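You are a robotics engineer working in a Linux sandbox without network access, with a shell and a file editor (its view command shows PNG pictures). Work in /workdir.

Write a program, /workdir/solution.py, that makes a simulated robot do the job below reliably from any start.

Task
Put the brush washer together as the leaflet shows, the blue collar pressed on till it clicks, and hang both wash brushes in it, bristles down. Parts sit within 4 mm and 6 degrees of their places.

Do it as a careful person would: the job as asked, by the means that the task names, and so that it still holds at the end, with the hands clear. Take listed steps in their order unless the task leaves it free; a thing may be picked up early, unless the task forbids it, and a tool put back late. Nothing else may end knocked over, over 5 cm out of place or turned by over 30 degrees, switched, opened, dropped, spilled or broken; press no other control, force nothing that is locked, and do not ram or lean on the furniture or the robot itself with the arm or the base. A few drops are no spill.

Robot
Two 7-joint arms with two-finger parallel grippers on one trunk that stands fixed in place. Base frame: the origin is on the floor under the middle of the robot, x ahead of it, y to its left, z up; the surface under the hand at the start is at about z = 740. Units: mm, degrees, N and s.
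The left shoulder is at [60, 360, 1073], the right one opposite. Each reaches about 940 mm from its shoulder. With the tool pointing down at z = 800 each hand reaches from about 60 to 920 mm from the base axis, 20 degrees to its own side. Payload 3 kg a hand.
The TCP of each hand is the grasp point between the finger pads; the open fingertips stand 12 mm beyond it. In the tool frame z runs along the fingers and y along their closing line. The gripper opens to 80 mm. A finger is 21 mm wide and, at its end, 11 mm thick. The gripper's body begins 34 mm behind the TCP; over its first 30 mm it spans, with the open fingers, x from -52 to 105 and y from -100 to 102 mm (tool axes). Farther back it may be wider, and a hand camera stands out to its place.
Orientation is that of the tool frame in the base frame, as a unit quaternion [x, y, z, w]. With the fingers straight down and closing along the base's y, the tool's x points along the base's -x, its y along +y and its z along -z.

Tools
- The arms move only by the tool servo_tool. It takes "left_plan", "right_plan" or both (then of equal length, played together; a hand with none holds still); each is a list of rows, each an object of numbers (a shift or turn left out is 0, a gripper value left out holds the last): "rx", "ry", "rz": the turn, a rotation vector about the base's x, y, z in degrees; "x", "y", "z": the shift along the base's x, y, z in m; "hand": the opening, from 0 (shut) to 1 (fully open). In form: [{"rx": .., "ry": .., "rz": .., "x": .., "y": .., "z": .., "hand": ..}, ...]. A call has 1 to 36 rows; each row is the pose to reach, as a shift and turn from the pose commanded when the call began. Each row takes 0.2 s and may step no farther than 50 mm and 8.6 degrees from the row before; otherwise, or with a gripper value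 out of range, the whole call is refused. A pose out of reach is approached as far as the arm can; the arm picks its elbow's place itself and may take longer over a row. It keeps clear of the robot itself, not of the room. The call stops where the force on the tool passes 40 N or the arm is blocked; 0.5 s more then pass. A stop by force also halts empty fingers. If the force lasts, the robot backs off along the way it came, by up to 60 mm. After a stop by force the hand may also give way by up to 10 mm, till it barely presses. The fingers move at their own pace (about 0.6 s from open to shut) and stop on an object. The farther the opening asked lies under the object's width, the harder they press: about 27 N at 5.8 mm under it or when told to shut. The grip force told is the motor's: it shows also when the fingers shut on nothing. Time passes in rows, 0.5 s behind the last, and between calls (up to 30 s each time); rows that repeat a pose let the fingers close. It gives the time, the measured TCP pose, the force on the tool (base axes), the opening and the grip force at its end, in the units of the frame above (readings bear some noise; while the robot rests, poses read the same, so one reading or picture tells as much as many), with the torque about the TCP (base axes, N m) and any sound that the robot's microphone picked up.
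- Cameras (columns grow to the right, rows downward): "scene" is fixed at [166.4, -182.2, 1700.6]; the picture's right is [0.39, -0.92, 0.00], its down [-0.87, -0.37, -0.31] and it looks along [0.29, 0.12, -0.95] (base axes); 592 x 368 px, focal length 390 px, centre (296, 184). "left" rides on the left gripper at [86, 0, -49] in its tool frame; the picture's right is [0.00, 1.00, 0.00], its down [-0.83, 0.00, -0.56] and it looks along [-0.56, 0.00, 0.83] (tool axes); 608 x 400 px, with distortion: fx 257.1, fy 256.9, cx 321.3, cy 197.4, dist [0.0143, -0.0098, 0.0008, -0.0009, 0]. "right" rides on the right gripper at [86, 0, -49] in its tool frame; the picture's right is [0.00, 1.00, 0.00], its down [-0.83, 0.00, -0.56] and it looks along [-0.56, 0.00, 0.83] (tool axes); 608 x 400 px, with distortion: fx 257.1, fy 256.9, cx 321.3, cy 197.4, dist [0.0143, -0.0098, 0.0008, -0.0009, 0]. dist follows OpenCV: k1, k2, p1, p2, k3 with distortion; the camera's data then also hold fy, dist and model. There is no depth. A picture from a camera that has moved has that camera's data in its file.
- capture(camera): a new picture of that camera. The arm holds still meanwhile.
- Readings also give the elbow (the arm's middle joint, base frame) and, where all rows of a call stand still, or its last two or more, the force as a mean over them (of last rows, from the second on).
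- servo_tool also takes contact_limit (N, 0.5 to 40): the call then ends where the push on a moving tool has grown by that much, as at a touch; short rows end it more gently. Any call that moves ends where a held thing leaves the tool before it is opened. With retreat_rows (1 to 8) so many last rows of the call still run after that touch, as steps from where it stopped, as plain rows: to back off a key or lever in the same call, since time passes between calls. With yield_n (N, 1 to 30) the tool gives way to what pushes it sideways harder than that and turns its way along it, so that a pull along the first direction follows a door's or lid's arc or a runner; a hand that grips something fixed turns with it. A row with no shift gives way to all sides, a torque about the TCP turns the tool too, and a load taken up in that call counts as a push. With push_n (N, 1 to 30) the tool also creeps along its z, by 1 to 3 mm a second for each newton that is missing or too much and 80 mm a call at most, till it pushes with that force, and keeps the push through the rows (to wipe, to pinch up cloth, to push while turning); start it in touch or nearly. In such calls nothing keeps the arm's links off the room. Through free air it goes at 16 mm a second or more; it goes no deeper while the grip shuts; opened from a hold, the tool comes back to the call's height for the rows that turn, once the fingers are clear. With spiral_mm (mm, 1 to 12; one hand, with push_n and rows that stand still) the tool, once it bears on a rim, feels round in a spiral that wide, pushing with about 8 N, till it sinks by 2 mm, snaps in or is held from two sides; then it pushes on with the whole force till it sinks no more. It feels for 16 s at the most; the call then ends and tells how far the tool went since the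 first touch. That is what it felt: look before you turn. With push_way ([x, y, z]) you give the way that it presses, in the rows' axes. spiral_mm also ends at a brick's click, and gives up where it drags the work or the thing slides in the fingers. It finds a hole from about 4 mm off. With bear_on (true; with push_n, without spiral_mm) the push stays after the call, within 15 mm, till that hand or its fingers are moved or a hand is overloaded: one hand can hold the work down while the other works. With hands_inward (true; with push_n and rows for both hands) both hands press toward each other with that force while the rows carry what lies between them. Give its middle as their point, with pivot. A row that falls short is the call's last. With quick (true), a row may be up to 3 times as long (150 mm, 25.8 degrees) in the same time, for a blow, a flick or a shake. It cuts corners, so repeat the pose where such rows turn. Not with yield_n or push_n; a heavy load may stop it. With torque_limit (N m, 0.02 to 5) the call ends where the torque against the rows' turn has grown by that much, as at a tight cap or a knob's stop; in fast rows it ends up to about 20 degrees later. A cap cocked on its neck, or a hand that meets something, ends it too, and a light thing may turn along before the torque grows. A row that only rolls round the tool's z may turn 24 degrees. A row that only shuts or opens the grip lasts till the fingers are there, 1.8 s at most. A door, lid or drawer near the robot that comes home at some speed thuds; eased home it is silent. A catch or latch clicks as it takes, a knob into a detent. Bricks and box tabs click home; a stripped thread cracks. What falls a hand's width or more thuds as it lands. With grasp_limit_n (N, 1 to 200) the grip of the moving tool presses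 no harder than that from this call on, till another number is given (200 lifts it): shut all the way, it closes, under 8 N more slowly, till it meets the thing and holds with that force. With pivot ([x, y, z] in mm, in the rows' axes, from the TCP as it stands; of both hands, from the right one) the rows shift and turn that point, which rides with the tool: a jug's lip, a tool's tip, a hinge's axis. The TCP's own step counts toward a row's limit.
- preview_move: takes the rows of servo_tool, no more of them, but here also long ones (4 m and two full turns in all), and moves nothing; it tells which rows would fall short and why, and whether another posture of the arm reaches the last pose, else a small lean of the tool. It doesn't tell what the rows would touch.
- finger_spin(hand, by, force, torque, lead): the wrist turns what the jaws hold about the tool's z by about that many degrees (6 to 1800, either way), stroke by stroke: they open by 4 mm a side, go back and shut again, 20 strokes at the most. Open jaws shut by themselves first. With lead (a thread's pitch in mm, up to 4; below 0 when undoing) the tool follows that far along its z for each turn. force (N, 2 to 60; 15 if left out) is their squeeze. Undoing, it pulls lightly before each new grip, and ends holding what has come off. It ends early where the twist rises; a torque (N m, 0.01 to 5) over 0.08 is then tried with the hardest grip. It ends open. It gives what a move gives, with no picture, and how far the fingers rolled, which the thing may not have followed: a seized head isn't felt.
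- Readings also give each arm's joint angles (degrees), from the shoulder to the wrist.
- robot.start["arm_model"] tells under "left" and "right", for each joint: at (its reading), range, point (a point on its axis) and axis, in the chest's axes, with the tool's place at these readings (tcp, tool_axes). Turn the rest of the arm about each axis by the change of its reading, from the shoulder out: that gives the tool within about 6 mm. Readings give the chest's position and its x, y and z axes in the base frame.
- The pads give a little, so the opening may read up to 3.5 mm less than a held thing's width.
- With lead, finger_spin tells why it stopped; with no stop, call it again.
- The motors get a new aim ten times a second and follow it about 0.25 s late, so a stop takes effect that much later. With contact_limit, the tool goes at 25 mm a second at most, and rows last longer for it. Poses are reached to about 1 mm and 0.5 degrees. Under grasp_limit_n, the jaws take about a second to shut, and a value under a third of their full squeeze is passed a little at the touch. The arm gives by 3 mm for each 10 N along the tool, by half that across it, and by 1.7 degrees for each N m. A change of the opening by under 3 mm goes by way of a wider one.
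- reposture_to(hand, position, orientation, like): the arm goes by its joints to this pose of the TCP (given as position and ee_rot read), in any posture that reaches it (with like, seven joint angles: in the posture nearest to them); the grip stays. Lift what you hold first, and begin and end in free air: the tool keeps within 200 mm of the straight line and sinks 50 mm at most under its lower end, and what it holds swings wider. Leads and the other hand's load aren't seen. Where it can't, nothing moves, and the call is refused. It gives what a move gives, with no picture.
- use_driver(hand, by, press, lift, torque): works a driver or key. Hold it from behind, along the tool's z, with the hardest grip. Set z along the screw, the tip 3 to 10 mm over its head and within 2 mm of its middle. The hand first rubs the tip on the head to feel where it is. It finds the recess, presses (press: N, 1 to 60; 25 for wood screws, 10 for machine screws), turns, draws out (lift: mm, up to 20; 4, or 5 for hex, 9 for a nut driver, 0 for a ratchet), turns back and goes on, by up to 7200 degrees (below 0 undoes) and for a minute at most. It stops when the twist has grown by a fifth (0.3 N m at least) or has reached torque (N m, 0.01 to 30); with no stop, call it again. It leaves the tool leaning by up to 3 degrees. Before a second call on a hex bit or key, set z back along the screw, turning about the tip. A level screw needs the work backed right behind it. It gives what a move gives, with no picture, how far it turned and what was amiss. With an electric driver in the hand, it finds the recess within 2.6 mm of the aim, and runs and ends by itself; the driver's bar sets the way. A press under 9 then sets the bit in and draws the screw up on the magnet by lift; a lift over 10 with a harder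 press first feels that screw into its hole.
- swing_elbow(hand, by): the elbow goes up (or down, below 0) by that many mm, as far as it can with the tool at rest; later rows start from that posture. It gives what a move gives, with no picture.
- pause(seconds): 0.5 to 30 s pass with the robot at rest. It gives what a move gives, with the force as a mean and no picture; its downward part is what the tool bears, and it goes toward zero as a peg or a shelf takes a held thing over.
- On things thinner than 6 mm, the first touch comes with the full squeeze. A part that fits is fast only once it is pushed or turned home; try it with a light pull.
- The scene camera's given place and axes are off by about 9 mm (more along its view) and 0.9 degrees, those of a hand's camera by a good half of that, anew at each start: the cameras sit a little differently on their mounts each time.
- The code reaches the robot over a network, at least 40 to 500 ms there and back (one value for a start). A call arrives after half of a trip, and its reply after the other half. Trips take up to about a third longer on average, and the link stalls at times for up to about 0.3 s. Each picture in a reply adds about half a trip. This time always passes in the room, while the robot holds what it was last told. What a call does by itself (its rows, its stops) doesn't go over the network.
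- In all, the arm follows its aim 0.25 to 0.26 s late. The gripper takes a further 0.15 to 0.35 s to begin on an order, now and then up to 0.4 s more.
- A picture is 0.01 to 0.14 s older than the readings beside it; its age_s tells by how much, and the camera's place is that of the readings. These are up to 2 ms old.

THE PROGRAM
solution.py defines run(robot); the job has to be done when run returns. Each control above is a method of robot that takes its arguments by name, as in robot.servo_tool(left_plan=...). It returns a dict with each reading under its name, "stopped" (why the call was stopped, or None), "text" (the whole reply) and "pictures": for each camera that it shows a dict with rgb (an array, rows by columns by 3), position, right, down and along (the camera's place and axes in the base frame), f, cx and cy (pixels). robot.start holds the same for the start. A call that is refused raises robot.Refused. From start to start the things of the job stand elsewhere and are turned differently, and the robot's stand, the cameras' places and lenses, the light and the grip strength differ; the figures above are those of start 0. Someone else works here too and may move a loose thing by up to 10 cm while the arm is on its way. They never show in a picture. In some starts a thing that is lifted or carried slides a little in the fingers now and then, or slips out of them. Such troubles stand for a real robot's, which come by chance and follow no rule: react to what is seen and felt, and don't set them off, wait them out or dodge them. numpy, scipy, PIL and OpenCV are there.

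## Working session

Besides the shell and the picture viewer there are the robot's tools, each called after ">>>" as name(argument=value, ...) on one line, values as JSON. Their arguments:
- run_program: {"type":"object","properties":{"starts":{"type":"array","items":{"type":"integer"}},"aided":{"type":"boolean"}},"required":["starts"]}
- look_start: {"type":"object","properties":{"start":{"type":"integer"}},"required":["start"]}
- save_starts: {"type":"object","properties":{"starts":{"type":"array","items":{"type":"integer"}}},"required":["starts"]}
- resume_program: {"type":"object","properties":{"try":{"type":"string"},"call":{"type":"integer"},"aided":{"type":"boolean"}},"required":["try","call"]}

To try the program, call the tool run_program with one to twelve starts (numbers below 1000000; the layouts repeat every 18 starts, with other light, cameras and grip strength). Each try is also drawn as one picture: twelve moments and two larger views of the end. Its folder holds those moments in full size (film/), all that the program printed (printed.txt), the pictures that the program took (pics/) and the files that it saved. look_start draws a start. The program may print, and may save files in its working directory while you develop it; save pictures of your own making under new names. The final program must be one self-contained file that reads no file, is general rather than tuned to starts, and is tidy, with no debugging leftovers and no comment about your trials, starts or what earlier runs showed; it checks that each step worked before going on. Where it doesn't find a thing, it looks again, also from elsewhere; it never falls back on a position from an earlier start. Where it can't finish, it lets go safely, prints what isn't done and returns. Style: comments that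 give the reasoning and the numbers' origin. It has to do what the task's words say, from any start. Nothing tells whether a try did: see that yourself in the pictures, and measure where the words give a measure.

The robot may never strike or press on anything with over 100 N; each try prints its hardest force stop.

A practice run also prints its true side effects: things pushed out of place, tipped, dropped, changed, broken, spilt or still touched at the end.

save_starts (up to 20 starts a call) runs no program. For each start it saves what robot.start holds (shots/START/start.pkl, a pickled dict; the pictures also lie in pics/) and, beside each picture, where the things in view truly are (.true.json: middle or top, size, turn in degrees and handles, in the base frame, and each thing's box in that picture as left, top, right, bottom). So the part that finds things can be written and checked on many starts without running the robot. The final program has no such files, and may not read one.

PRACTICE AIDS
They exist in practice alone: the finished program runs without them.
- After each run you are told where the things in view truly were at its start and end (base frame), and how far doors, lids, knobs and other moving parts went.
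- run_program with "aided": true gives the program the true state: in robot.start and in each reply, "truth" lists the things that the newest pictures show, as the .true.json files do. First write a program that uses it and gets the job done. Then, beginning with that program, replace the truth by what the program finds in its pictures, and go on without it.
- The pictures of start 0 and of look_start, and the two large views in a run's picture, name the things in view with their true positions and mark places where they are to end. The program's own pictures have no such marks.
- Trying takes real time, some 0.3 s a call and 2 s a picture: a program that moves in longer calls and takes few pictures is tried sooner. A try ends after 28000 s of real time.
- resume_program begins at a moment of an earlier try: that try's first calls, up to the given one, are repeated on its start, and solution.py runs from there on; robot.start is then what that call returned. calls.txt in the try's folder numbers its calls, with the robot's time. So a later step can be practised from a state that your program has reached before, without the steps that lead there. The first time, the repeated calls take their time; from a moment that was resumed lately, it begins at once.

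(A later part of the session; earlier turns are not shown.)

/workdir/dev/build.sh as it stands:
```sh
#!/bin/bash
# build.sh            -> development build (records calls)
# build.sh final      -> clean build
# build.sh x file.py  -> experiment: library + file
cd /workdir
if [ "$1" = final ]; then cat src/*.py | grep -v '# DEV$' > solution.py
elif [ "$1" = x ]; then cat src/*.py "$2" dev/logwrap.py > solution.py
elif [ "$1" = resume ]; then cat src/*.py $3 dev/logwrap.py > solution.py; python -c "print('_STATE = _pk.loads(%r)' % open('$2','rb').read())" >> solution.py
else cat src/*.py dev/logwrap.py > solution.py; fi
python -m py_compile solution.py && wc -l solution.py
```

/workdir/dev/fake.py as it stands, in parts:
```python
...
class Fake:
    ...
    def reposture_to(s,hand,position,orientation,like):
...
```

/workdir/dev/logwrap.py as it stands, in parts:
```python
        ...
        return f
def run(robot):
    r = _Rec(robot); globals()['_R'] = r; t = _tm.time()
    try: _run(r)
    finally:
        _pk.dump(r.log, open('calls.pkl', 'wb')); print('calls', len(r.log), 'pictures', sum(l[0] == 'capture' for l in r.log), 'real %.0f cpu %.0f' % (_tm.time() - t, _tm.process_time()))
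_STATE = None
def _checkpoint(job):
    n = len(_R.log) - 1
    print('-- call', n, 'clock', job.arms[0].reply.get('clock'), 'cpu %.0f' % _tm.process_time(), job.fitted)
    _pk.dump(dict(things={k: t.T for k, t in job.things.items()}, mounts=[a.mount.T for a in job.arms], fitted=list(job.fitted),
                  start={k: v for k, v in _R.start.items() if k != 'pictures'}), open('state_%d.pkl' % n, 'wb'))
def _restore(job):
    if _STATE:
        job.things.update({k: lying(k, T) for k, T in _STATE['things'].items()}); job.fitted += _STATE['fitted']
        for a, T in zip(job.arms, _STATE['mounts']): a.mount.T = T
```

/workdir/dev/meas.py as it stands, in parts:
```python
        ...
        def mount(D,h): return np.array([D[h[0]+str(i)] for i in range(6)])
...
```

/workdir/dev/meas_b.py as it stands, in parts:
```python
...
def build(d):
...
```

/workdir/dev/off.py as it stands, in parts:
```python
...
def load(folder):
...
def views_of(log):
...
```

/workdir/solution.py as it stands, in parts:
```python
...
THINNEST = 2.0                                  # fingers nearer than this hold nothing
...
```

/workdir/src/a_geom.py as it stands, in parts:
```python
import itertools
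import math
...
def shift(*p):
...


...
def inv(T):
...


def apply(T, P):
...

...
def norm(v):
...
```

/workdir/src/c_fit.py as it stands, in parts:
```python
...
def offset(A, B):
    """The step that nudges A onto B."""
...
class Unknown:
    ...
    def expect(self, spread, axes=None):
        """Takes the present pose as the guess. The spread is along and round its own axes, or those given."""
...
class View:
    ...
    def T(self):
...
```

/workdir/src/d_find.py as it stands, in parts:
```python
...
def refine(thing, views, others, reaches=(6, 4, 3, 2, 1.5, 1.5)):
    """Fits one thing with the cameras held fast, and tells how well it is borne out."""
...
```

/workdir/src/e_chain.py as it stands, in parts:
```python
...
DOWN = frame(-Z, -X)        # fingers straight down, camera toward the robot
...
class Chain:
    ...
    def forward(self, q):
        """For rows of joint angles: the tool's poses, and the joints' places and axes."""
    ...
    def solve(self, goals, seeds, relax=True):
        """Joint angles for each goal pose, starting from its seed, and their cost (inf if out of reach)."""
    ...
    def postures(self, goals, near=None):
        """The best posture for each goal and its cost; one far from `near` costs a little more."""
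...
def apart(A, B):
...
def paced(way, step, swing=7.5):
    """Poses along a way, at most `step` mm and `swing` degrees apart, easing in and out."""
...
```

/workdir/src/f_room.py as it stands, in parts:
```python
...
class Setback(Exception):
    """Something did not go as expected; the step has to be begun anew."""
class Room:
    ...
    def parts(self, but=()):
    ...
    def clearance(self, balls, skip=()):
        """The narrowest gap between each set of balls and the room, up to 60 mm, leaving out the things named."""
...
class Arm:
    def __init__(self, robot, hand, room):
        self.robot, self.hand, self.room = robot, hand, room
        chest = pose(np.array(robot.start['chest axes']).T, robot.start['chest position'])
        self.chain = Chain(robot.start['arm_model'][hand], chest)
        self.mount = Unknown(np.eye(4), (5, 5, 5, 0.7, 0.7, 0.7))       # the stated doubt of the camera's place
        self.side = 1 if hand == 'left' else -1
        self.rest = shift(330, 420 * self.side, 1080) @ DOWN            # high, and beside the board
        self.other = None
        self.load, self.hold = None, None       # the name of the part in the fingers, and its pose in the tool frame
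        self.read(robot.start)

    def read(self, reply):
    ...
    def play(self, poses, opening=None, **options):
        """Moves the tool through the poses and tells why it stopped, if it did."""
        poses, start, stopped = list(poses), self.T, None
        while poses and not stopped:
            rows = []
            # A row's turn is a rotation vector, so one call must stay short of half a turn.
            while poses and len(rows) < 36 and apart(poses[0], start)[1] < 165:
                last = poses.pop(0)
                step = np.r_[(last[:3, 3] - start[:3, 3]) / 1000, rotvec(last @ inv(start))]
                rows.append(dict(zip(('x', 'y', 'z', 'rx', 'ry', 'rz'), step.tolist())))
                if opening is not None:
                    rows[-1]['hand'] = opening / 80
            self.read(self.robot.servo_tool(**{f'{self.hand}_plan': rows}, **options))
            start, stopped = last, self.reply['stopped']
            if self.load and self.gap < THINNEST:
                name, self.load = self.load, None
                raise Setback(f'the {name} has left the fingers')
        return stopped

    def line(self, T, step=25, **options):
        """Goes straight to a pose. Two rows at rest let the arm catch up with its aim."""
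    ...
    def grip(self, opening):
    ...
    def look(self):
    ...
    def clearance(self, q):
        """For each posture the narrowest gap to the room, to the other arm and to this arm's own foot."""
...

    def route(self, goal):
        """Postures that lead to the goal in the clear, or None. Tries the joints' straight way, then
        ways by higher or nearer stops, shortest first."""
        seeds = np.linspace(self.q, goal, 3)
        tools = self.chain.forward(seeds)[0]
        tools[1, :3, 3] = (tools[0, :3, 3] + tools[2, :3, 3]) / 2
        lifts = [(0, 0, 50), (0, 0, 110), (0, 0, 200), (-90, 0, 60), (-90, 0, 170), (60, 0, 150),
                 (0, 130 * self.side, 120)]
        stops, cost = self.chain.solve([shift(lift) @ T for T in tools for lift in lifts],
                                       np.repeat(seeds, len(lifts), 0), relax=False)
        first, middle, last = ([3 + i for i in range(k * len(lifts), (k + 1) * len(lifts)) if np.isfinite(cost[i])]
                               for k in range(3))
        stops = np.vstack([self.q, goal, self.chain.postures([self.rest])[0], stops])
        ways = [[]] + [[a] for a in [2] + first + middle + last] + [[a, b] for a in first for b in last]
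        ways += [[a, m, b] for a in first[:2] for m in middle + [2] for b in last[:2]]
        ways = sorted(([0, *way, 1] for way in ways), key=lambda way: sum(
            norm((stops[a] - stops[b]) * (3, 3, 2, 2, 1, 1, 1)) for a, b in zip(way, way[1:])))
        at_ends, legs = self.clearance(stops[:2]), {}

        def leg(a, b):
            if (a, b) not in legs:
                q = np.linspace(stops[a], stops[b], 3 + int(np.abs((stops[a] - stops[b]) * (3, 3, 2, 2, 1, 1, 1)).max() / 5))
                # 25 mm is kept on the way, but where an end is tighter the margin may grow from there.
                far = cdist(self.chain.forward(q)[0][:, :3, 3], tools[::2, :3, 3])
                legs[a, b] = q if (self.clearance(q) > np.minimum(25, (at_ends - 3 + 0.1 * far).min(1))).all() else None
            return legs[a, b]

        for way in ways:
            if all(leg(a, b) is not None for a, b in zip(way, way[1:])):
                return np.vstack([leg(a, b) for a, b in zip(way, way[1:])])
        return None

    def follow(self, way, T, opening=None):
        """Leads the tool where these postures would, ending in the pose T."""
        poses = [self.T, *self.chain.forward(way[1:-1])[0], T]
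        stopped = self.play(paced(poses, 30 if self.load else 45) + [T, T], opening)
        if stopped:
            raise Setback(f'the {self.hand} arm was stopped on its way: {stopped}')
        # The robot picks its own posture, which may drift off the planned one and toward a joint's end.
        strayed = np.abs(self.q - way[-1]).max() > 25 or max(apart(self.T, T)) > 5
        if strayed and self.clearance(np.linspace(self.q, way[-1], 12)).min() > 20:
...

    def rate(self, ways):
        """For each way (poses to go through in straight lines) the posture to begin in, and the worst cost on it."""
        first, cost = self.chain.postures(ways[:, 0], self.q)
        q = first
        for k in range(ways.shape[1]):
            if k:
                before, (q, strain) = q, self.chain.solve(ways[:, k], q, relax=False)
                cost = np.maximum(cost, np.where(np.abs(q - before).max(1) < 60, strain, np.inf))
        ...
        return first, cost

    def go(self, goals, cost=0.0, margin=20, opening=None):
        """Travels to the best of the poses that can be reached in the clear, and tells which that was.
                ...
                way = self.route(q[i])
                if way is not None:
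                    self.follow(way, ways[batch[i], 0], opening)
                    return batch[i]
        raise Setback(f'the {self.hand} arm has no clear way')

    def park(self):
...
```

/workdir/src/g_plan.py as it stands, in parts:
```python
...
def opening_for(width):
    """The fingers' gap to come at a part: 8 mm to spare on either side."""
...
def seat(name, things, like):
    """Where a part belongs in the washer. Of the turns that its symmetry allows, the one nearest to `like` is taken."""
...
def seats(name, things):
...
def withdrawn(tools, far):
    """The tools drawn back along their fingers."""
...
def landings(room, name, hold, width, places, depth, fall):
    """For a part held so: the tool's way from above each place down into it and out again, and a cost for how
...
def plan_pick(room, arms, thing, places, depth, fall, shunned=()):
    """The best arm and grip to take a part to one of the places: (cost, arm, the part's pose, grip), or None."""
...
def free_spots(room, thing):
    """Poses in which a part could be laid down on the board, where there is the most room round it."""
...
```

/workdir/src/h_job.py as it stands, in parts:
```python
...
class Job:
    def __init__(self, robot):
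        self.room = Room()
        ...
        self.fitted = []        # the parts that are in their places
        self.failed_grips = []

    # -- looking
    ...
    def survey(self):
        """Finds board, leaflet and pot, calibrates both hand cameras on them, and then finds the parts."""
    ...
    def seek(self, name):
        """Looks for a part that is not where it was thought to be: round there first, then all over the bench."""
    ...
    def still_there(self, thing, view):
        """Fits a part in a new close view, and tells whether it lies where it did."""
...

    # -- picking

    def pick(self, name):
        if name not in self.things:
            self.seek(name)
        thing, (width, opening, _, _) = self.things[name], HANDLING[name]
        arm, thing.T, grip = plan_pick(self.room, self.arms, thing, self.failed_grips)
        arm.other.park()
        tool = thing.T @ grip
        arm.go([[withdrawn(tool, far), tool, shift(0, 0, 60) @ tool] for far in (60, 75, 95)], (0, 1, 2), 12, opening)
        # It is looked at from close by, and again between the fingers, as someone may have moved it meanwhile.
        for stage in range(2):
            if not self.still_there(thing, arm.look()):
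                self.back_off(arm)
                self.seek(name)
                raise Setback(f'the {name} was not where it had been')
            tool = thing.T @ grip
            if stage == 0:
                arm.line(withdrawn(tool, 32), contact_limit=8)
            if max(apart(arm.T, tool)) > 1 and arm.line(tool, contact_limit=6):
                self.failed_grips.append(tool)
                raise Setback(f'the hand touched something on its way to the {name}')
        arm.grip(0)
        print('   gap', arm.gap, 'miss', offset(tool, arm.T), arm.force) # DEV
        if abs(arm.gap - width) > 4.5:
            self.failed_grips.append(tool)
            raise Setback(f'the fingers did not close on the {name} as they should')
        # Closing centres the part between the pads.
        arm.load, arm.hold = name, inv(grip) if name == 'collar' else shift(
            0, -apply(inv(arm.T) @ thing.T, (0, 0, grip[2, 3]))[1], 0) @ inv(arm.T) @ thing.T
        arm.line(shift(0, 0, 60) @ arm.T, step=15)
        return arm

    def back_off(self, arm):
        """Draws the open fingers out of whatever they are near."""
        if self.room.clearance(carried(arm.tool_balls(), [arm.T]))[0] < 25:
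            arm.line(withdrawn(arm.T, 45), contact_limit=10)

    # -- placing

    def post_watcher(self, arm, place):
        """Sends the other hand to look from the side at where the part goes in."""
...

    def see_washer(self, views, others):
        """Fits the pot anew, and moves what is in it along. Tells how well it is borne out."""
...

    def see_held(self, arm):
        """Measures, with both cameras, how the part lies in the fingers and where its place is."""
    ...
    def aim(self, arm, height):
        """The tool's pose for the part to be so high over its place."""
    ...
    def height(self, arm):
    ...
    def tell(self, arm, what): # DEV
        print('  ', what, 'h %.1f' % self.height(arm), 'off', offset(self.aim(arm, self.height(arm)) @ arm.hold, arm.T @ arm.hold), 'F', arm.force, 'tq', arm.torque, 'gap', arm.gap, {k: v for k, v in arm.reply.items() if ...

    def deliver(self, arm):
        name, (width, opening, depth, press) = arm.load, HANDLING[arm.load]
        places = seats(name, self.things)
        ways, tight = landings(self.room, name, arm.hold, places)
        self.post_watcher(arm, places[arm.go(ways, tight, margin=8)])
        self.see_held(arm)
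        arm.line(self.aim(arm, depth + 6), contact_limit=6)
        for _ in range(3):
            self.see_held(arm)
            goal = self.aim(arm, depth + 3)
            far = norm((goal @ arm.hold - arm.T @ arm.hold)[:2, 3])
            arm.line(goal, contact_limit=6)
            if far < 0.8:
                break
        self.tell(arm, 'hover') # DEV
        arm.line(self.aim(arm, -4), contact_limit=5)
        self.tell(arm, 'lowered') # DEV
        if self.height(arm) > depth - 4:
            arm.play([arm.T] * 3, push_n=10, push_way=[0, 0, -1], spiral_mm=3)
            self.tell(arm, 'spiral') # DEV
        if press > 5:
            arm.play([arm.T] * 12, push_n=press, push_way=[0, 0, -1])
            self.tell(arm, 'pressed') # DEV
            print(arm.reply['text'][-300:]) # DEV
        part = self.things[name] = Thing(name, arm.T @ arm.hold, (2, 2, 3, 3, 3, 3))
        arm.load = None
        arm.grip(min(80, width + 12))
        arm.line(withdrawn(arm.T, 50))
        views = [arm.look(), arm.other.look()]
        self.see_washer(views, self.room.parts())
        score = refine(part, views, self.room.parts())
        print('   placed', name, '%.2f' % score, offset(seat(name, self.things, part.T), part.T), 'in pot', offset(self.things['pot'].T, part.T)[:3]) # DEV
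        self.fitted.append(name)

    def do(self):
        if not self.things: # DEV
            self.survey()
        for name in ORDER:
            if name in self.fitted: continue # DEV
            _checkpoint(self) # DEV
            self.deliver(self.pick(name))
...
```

```bash
cd /workdir && python - <<'E'
s=open('src/f_room.py').read()
s=s.replace("self.rest = shift(330, 420 * self.side, 1080) @ DOWN            # high, and beside the board","self.rest = shift((320, 440, 1090) if hand == 'left' else (290, -560, 1090)) @ DOWN     # high, beside the board")
s=s.replace("        self.load, self.hold = None, None       # the name of the part in the fingers, and its pose in the tool frame\n","        # The part in the fingers: its name, its pose in the tool frame and its thickness there.\n        self.load, self.hold, self.width = None, None, None\n")
a,b=s.index('    def route(self'),s.index('    def rate(')
s=s[:a]+'''    def route(self, goal):
        """Postures that lead to the goal in the clear, or None. Tries the joints' straight way, then
        ways by higher or nearer stops, shortest first."""
        seeds = np.linspace(self.q, goal, 3)
        tools = self.chain.forward(seeds)[0]
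        tools[1, :3, 3] = (tools[0, :3, 3] + tools[2, :3, 3]) / 2
        lifts = [(0, 0, 50), (0, 0, 120), (0, 120 * self.side, 100), (0, 0, 220), (-90, 0, 60), (-90, 0, 170), (70, 0, 150),
                 (0, 250 * self.side, 180)]
        stops, cost = self.chain.solve([shift(lift) @ T for T in tools for lift in lifts],
                                       np.repeat(seeds, len(lifts), 0), relax=False)
        stops = np.vstack([self.q, goal, self.chain.postures([self.rest])[0], stops])
        room_left = self.clearance(stops)
        first, middle, last = ([i for i in range(3 + k * len(lifts), 3 + (k + 1) * len(lifts))
                                if np.isfinite(cost[i - 3]) and room_left[i] > 15] for k in range(3))
        ways = [[]] + [[a] for a in [2] + first + middle + last] + [[a, b] for a in first for b in last]
        ways += [[a, m, b] for a in first[:3] for m in middle + [2] for b in last[:3]]

        def span(a, b):     # the joints near the shoulder move the hand the most
            return norm((stops[a] - stops[b]) * (3, 3, 2, 2, 1, 1, 1))

        @functools.cache
        def leg(a, b):
            q = np.linspace(stops[a], stops[b], 3 + int(span(a, b) / 7))
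            # 25 mm is kept on the way, but where an end is tighter the margin may grow from there.
            far = cdist(self.chain.forward(q)[0][:, :3, 3], tools[::2, :3, 3])
            return q if (self.clearance(q) > np.minimum(25, (room_left[:2] - 3 + 0.1 * far).min(1))).all() else None

        ways = [list(zip([0, *way], [*way, 1])) for way in ways]
        for way in sorted(ways, key=lambda way: sum(span(*ends) for ends in way)):
            if all(leg(*ends) is not None for ends in way):
                return np.vstack([leg(*ends) for ends in way])
        return None

    def repose(self, q, T):
        """Goes to the pose T by the joints, into the posture q."""
        try:
            self.read(self.robot.reposture_to(hand=self.hand, position=T[:3, 3].tolist(), like=q.tolist(),
                                              orientation=Rotation.from_matrix(T[:3, :3]).as_quat().tolist()))
        except self.robot.Refused:
            return
        self.check_load()

    def follow(self, way, T, opening=None):
        """Leads the tool where these postures would, ending in the pose T, and tells whether it got there."""
        poses = [self.T, *self.chain.forward(way[1:-1])[0], T]
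        stopped = self.play(paced(poses, 32 if self.load else 45) + [T], opening)
        if np.abs(self.q - way[-1]).max() > 25 or stopped: print('      follow', self.hand, self.q.round(), way[-1].round(), apart(self.T, T), stopped) # DEV
        if stopped and 'force' in stopped:
            raise Setback(f'the {self.hand} arm met something on its way')
        # The robot picks its own posture, which may drift off the planned one and toward a joint's end.
        strayed = np.abs(self.q - way[-1]).max() > 25 or max(apart(self.T, T)) > 6
        if strayed and self.clearance(np.linspace(self.q, way[-1], 12)).min() > 15:
            self.repose(way[-1], T)
        return max(apart(self.T, T)) < 8

'''+s[b:]
s=s.replace('''            if self.load and self.gap < THINNEST:
                name, self.load = self.load, None
                raise Setback(f'the {name} has left the fingers')
        return stopped
''','''            self.check_load()
        return stopped

    def check_load(self):
        if self.load and (self.gap < THINNEST or 'left the' in (self.reply['stopped'] or '')):
            print('      lost:', self.reply['stopped'], self.gap, self.T[:3, 3], _extra(self)) # DEV
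            name, self.load = self.load, None
            self.room.things[name].T = self.T @ self.hold       # where it was last, to be sought from
            raise Setback(f'the {name} has slipped out of the fingers')
''')
s=s.replace('''                if way is not None:
                    self.follow(way, ways[batch[i], 0], opening)
                    return batch[i]
''','''                if way is not None and self.follow(way, ways[batch[i], 0], opening):
                    return batch[i]
''')
open('src/f_room.py','w').write(s)
s=open('src/a_geom.py').read(); s=s.replace('import itertools','import functools\nimport itertools'); open('src/a_geom.py','w').write(s)

s=open('src/h_job.py').read()
a,b=s.index('    # -- picking'),s.index('    def post_watcher')
s=s[:a]+'''    # -- picking

    def pick(self, name):
        """Takes a part so that it can go into the washer. If it lies too awkwardly, it is first laid down elsewhere."""
        for _ in range(3):
            if name not in self.things:
                self.seek(name)
            thing, (depth, _, fall) = self.things[name], HANDLING[name]
            plan = plan_pick(self.room, self.arms, thing, seats(name, self.things), depth, fall, self.failed_grips)
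            if plan is None or plan[0] > 11:
                detour = plan_pick(self.room, self.arms, thing, free_spots(self.room, thing), 10, 6, self.failed_grips)
                if detour:
                    self.lay_down(self.take(thing, *detour[1:]))
                    self.seek(name)
                    continue
            if plan is None:
                break
            return self.take(thing, *plan[1:])
        raise Setback(f'no grip on the {name} leads to its place')

    def take(self, thing, arm, lie, grip):
        name, thing.T = thing.name, lie
        arm.other.park()
        tool = lie @ grip.tool
        arm.go([[withdrawn(tool, far), tool, shift(0, 0, 60) @ tool] for far in (50, 70, 95)], (0, 1, 2), 12,
               opening_for(grip.width))
        # It is looked at from close by, and again between the fingers, as someone may have moved it meanwhile.
        for _ in range(2):
            if not self.still_there(thing, arm.look()):
                self.doubted.add(name)
                raise Setback(f'the {name} is not where it was')
            tool = thing.T @ grip.tool
            if max(apart(arm.T, tool)) > 1.5 and arm.line(tool, contact_limit=6):
                self.failed_grips.append(tool)
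                self.doubted.add(name)
                raise Setback(f'the hand touched something on its way to the {name}')
        arm.grip(0)
        print('   gap', arm.gap, 'miss', offset(tool, arm.T), arm.force) # DEV
        if abs(arm.gap - grip.width) > 4.5:
            self.failed_grips.append(tool)
            self.doubted.add(name)
            raise Setback(f'the fingers did not close on the {name} as they should')
        hold = inv(arm.T) @ thing.T
        # Closing centres the part between the pads.
        arm.load, arm.hold, arm.width = name, shift(0, -apply(hold, (0, 0, grip.tool[2, 3]))[1], 0) @ hold, grip.width
        arm.line(shift(0, 0, 60) @ arm.T, step=18)
        return arm

    def let_go(self, arm):
        """Opens the fingers a little and draws them back."""
        self.things[arm.load].T, arm.load = arm.T @ arm.hold, None
        arm.grip(min(80, arm.width + 12))
        arm.line(withdrawn(arm.T, 50), contact_limit=10)

    def lay_down(self, arm):
        """Puts the held part on a free spot of the board."""
        thing = self.things[arm.load]
        ways, tight = landings(self.room, arm.load, arm.hold, arm.width, free_spots(self.room, thing), 10, 6)
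        arm.other.park()
        lowest = ways[arm.go(ways, tight, margin=8), 1]
        arm.line(shift(0, 0, -1) @ lowest, contact_limit=4)
        self.let_go(arm)

    # -- placing

'''+s[b:]
a,b=s.index('    def deliver('),s.index('def run(')
s=s[:a]+'''    def deliver(self, arm):
        name, (depth, press, fall) = arm.load, HANDLING[arm.load]
        places = seats(name, self.things)
        ways, tight = landings(self.room, name, arm.hold, arm.width, places, depth, fall)
        i = arm.go(ways, tight, margin=8)
        short = (ways[i, 1] @ arm.hold)[2, 3] - places[i][2, 3]
        self.post_watcher(arm, places[i])
        self.see_held(arm)
        arm.line(self.aim(arm, depth + 6), contact_limit=6)
        for _ in range(3):
            self.see_held(arm)
            goal = self.aim(arm, depth + 3)
            far = norm((goal @ arm.hold - arm.T @ arm.hold)[:2, 3])
            arm.line(goal, contact_limit=6)
            if far < 0.8:
                break
        self.tell(arm, 'hover') # DEV
        _checkpoint(self) # DEV
        arm.line(self.aim(arm, short if short > 1 else -4), contact_limit=5)
        self.tell(arm, 'lowered') # DEV
        if self.height(arm) > depth - 4:
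            arm.play([arm.T] * 3, push_n=10, push_way=[0, 0, -1], spiral_mm=3)
            self.tell(arm, 'spiral') # DEV
        if press:
            arm.play([arm.T] * 12, push_n=press, push_way=[0, 0, -1])
            self.tell(arm, 'pressed') # DEV
        self.let_go(arm)
        part = self.things[name]
        part.expect((2, 2, 3, 3, 3, 3))
        views = [arm.look(), arm.other.look()]
        self.see_washer(views, self.room.parts())
        score = refine(part, views, self.room.parts())
        print('   placed', name, '%.2f' % score, offset(seat(name, self.things, part.T), part.T), 'in pot', offset(self.things['pot'].T, part.T)[:3]) # DEV
        self.fitted.append(name)

    def do(self):
        if not self.things: # DEV
            self.survey()
        for name in ORDER:
            if name in self.fitted: continue # DEV
            _checkpoint(self) # DEV
            self.deliver(next((arm for arm in self.arms if arm.load), None) or self.pick(name))
        for arm in self.arms:
            arm.park()


'''+s[b:]
s=s.replace("        self.failed_grips = []\n","        self.doubted = set()    # parts that have to be sought anew\n        self.failed_grips = []\n")
s=s.replace("{k: v for k, v in arm.reply.items() if k != 'text' and k not in arm.robot.start and 'mean force' not in k and 'allow' not in k}","_extra(arm)")
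open('src/h_job.py','w').write(s)
s=open('dev/logwrap.py').read()
s=s.replace("fitted=list(job.fitted),","fitted=list(job.fitted), loads=[(a.load, a.hold, a.width) for a in job.arms],")
s=s.replace("        for a, T in zip(job.arms, _STATE['mounts']): a.mount.T = T\n","        for a, T, l in zip(job.arms, _STATE['mounts'], _STATE['loads']): a.mount.T = T; a.load, a.hold, a.width = l\n")
s+='''def _extra(arm):
    return {k: (v[:150] if isinstance(v, str) else v) for k, v in arm.reply.items() if k not in ('text', 'pictures', 'clock', 'truth', 'stopped', 'stops so far') and not k.startswith(('left_', 'right_', 'chest')) and 'allow' not in k}
'''
open('dev/logwrap.py','w').write(s)
E
dev/build.sh
```

```text
1523 solution.py
```

>>> run_program(starts=[8])

```text
start 8: the program crashed; ended at 169 s after 69 calls; force stops 0; side effects: none; picture: runs/009_start8/film.png
truly, at the start (base frame, mm): washer pot middle [501.0, 44.0, 789.0], turned -75.0 degrees; scrub sieve middle [326.0, -33.0, 785.0], turned -16.0 degrees; square post middle [615.0, 30.0, 764.0], turned -65.0 degrees; brush hanger middle [678.0, 89.0, 762.0], turned 127.0 degrees; green wash brush middle [460.0, -175.0, 765.0], turned -89.0 degrees; yellow wash brush middle [459.0, -110.0, 765.0], turned -89.0 degrees; splash collar middle [425.0, 246.0, 763.0], turned -127.0 degrees; brush washer board middle [505.0, 22.0, 753.0], turned -89.0 degrees; brush washer leaflet middle [851.0, 80.0, 873.0], turned -91.0 degrees
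truly, at the end (base frame, mm): washer pot middle [501.0, 44.0, 789.0], turned -75.0 degrees; scrub sieve middle [498.0, 54.0, 805.0], turned -34.0 degrees; square post middle [615.0, 30.0, 764.0], turned -84.0 degrees; brush hanger middle [678.0, 89.0, 762.0], turned 127.0 degrees; green wash brush middle [460.0, -175.0, 765.0], turned -89.0 degrees; yellow wash brush middle [459.0, -110.0, 765.0], turned -89.0 degrees; splash collar middle [498.0, 55.0, 832.0], turned -142.0 degrees; brush washer board middle [505.0, 22.0, 753.0], turned -89.0 degrees; brush washer leaflet middle [851.0, 80.0, 873.0], turned -91.0 degrees
on the row's line, as far along as the tool got"}
   placed sieve 0.64 [-0.09 -0.72  1.73 -0.29  0.12  0.  ] in pot [ 0.58 -0.43 11.73]
-- call 45 clock 110.3 cpu 52 ['sieve']
   plan collar right cost 3.0 grip at [ 0.  0. 25.] along [ 0.  0. -1.] x [ 0.17 -0.98  0.  ]
   there collar 0.81 moved 1.0 [-0.65 -0.54  0.42 -0.07 -0.1  -0.  ]
   there collar 0.72 moved 0.5 [0.11 0.25 0.23 0.17 0.13 0.  ]
   gap 56.3 miss [ 1.    0.7  -0.33  0.27  0.03 -0.29] [ 0.06 -0.01  0.11]
   watcher cost 2.4 [163.9  163.9   93.65] own [ 0.1  1.  -0. ] [   9.1   24.1    4.4  107.4   28.5   70.1 -136.4]
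   held collar score 0.76 pot 0.71 slid [-0.11  0.93  0.29 -0.02 -0.17 -0.08] off [-1.02 -0.4  42.16 -0.03  0.02  0.  ] [0.73, 0.81]
   held collar score 0.75 pot 0.70 slid [ 0.23 -0.08 -0.24  0.17  0.06  0.  ] off [-0.75 -0.31 14.28 -0.06 -0.15 -0.  ] [0.77, 0.73]
   held collar score 0.70 pot 0.72 slid [ 0.14 -0.    0.16  0.05 -0.02 -0.  ] off [ 0.46  0.57 11.42  0.38 -0.19  0.  ] [0.77, 0.73]
   hover h 11.2 off [ 0.28  0.44 -0.   -0.07 -0.04 -0.  ] F [ 0.25  0.06 -0.24] tq [-0.01  0.01 -0.01] gap 56.3 {}
-- call 63 clock 152.2 cpu 61 ['sieve']
   lowered h 0.1 off [ 0.08 -0.1   0.   -0.01  0.06  0.  ] F [ 0.6  0.4 -2.6] tq [ 0.1   0.06 -0.03] gap 56.3 {'heard': 'snap', 'stopped in row 4 (right hand)': "the force on the tool changed by as much as was asked; the commanded pose now lies on the row's line, as far along as the tool got"}
   pressed h 0.0 off [ 0.19 -0.   -0.   -0.07 -0.04 -0.  ] F [-7.71 -8.51 25.06] tq [-0.07  0.21 -0.06] gap 56.3 {}
   placed collar 0.70 [-0.06 -0.04 -0.06 -0.12  0.19  0.  ] in pot [-0.   -0.07 68.24]
-- call 69 clock 152.2 cpu 62 ['sieve', 'collar']
calls 70 pictures 28 real 247 cpu 64
Traceback (most recent call last):
  File "solution.py", line 1509, in run
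    try: _run(r)
         ~~~~^^^
  File "solution.py", line 1485, in run
    job.do()
    ~~~~~~^^
  File "solution.py", line 1477, in do
    self.deliver(next((arm for arm in self.arms if arm.load), None) or self.pick(name))
                                                                       ~~~~~~~~~^^^^^^
  File "solution.py", line 1333, in pick
    raise Setback(f'no grip on the {name} leads to its place')
<run_path>.Setback: no grip on the post leads to its place
```

```bash
cd /workdir; ls -la . src dev runs; wc -l src/*
```

```text
.:
total 120
drwxr-xr-x  9 agent agent  4096 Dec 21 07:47 .
drwxr-xr-x 22 root  root   4096 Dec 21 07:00 ..
drwxr-xr-x  2 agent agent  4096 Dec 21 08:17 __pycache__
drwxr-xr-x  2 agent agent  4096 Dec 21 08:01 dev
drwxr-xr-x  2 agent agent  4096 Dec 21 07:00 pics
drwxr-xr-x 15 agent agent  4096 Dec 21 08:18 runs
drwxr-xr-x 20 agent agent  4096 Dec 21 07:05 shots
-rw-r--r--  1 agent agent 79956 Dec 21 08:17 solution.py
drwxr-xr-x  2 agent agent  4096 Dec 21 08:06 src
drwxr-xr-x  3 agent agent  4096 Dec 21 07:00 start0

dev:
total 7728
drwxr-xr-x 2 agent agent    4096 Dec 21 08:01 .
drwxr-xr-x 9 agent agent    4096 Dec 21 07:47 ..
-rw-r--r-- 1 agent agent     967 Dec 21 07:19 D_pot.json
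-rw-r--r-- 1 agent agent    2638 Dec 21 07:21 b.log
-rwxr-xr-x 1 agent agent     579 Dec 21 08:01 build.sh
-rw-r--r-- 1 agent agent     668 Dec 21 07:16 crop.py
-rw-r--r-- 1 agent agent    1751 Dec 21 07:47 fake.py
-rw-r--r-- 1 agent agent     336 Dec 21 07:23 hands.py
-rw-r--r-- 1 agent agent     196 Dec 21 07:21 l.log
-rw-r--r-- 1 agent agent    1818 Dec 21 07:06 lib0.py
-rw-r--r-- 1 agent agent    2169 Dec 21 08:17 logwrap.py
-rw-r--r-- 1 agent agent     718 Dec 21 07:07 m.py
-rw-r--r-- 1 agent agent    4239 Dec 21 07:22 meas.py
-rw-r--r-- 1 agent agent    1197 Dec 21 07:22 meas_b.py
-rw-r--r-- 1 agent agent     553 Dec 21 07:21 meas_f.py
-rw-r--r-- 1 agent agent    1153 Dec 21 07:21 meas_l.py
-rw-r--r-- 1 agent agent    1166 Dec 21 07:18 meas_pot.py
-rw-r--r-- 1 agent agent     770 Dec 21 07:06 mont.py
-rw-r--r-- 1 agent agent 2840722 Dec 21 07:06 mont0.png
-rw-r--r-- 1 agent agent 2867965 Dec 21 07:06 mont1.png
-rw-r--r-- 1 agent agent     600 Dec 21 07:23 nz.py
-rw-r--r-- 1 agent agent    2546 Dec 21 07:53 off.py
-rw-r--r-- 1 agent agent     767 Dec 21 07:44 rel.py
-rw-r--r-- 1 agent agent    1178 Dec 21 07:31 t1.py
-rw-r--r-- 1 agent agent     303 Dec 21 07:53 t2.py
-rw-r--r-- 1 agent agent    1231 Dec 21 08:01 t3.py
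-rw-r--r-- 1 agent agent    2735 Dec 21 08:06 t4.py
-rw-r--r-- 1 agent agent  963519 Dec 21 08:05 v.png
-rw-r--r-- 1 agent agent 1104104 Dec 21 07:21 v2.png
-rw-r--r-- 1 agent agent    4531 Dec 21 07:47 views.pkl
-rw-r--r-- 1 agent agent    2004 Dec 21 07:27 x_arm.py
-rw-r--r-- 1 agent agent    3892 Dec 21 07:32 x_phys.py
-rw-r--r-- 1 agent agent    1676 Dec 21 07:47 x_survey.py

runs:
total 60
drwxr-xr-x 15 agent agent 4096 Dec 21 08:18 .
drwxr-xr-x  9 agent agent 4096 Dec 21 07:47 ..
drwxr-xr-x  3 agent agent 4096 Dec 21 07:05 002_start1
drwxr-xr-x  4 agent agent 4096 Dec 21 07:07 003_start0
drwxr-xr-x  4 agent agent 4096 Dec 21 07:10 004_start0
drwxr-xr-x  4 agent agent 4096 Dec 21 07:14 005_start0
drwxr-xr-x  4 agent agent 4096 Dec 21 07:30 006_start2
drwxr-xr-x  4 agent agent 4096 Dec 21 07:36 007_start0
drwxr-xr-x  4 agent agent 4096 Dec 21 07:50 008_start0
drwxr-xr-x  4 agent agent 4096 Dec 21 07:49 008_start1
drwxr-xr-x  4 agent agent 4096 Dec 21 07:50 008_start2
drwxr-xr-x  4 agent agent 4096 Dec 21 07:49 008_start3
drwxr-xr-x  4 agent agent 4096 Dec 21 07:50 008_start4
drwxr-xr-x  4 agent agent 4096 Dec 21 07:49 008_start5
drwxr-xr-x  4 agent agent 4096 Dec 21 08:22 009_start8

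src:
total 100
drwxr-xr-x 2 agent agent  4096 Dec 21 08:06 .
drwxr-xr-x 9 agent agent  4096 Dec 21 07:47 ..
-rw-r--r-- 1 agent agent  8407 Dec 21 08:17 a_geom.py
-rw-r--r-- 1 agent agent  3558 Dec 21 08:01 b_parts.py
-rw-r--r-- 1 agent agent  9842 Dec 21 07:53 c_fit.py
-rw-r--r-- 1 agent agent 11641 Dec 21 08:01 d_find.py
-rw-r--r-- 1 agent agent  6943 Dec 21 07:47 e_chain.py
-rw-r--r-- 1 agent agent 12647 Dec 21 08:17 f_room.py
-rw-r--r-- 1 agent agent 10310 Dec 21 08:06 g_plan.py
-rw-r--r-- 1 agent agent 14439 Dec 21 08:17 h_job.py
  209 src/a_geom.py
   58 src/b_parts.py
  194 src/c_fit.py
  215 src/d_find.py
  120 src/e_chain.py
  239 src/f_room.py
  172 src/g_plan.py
  278 src/h_job.py
 1485 total
```

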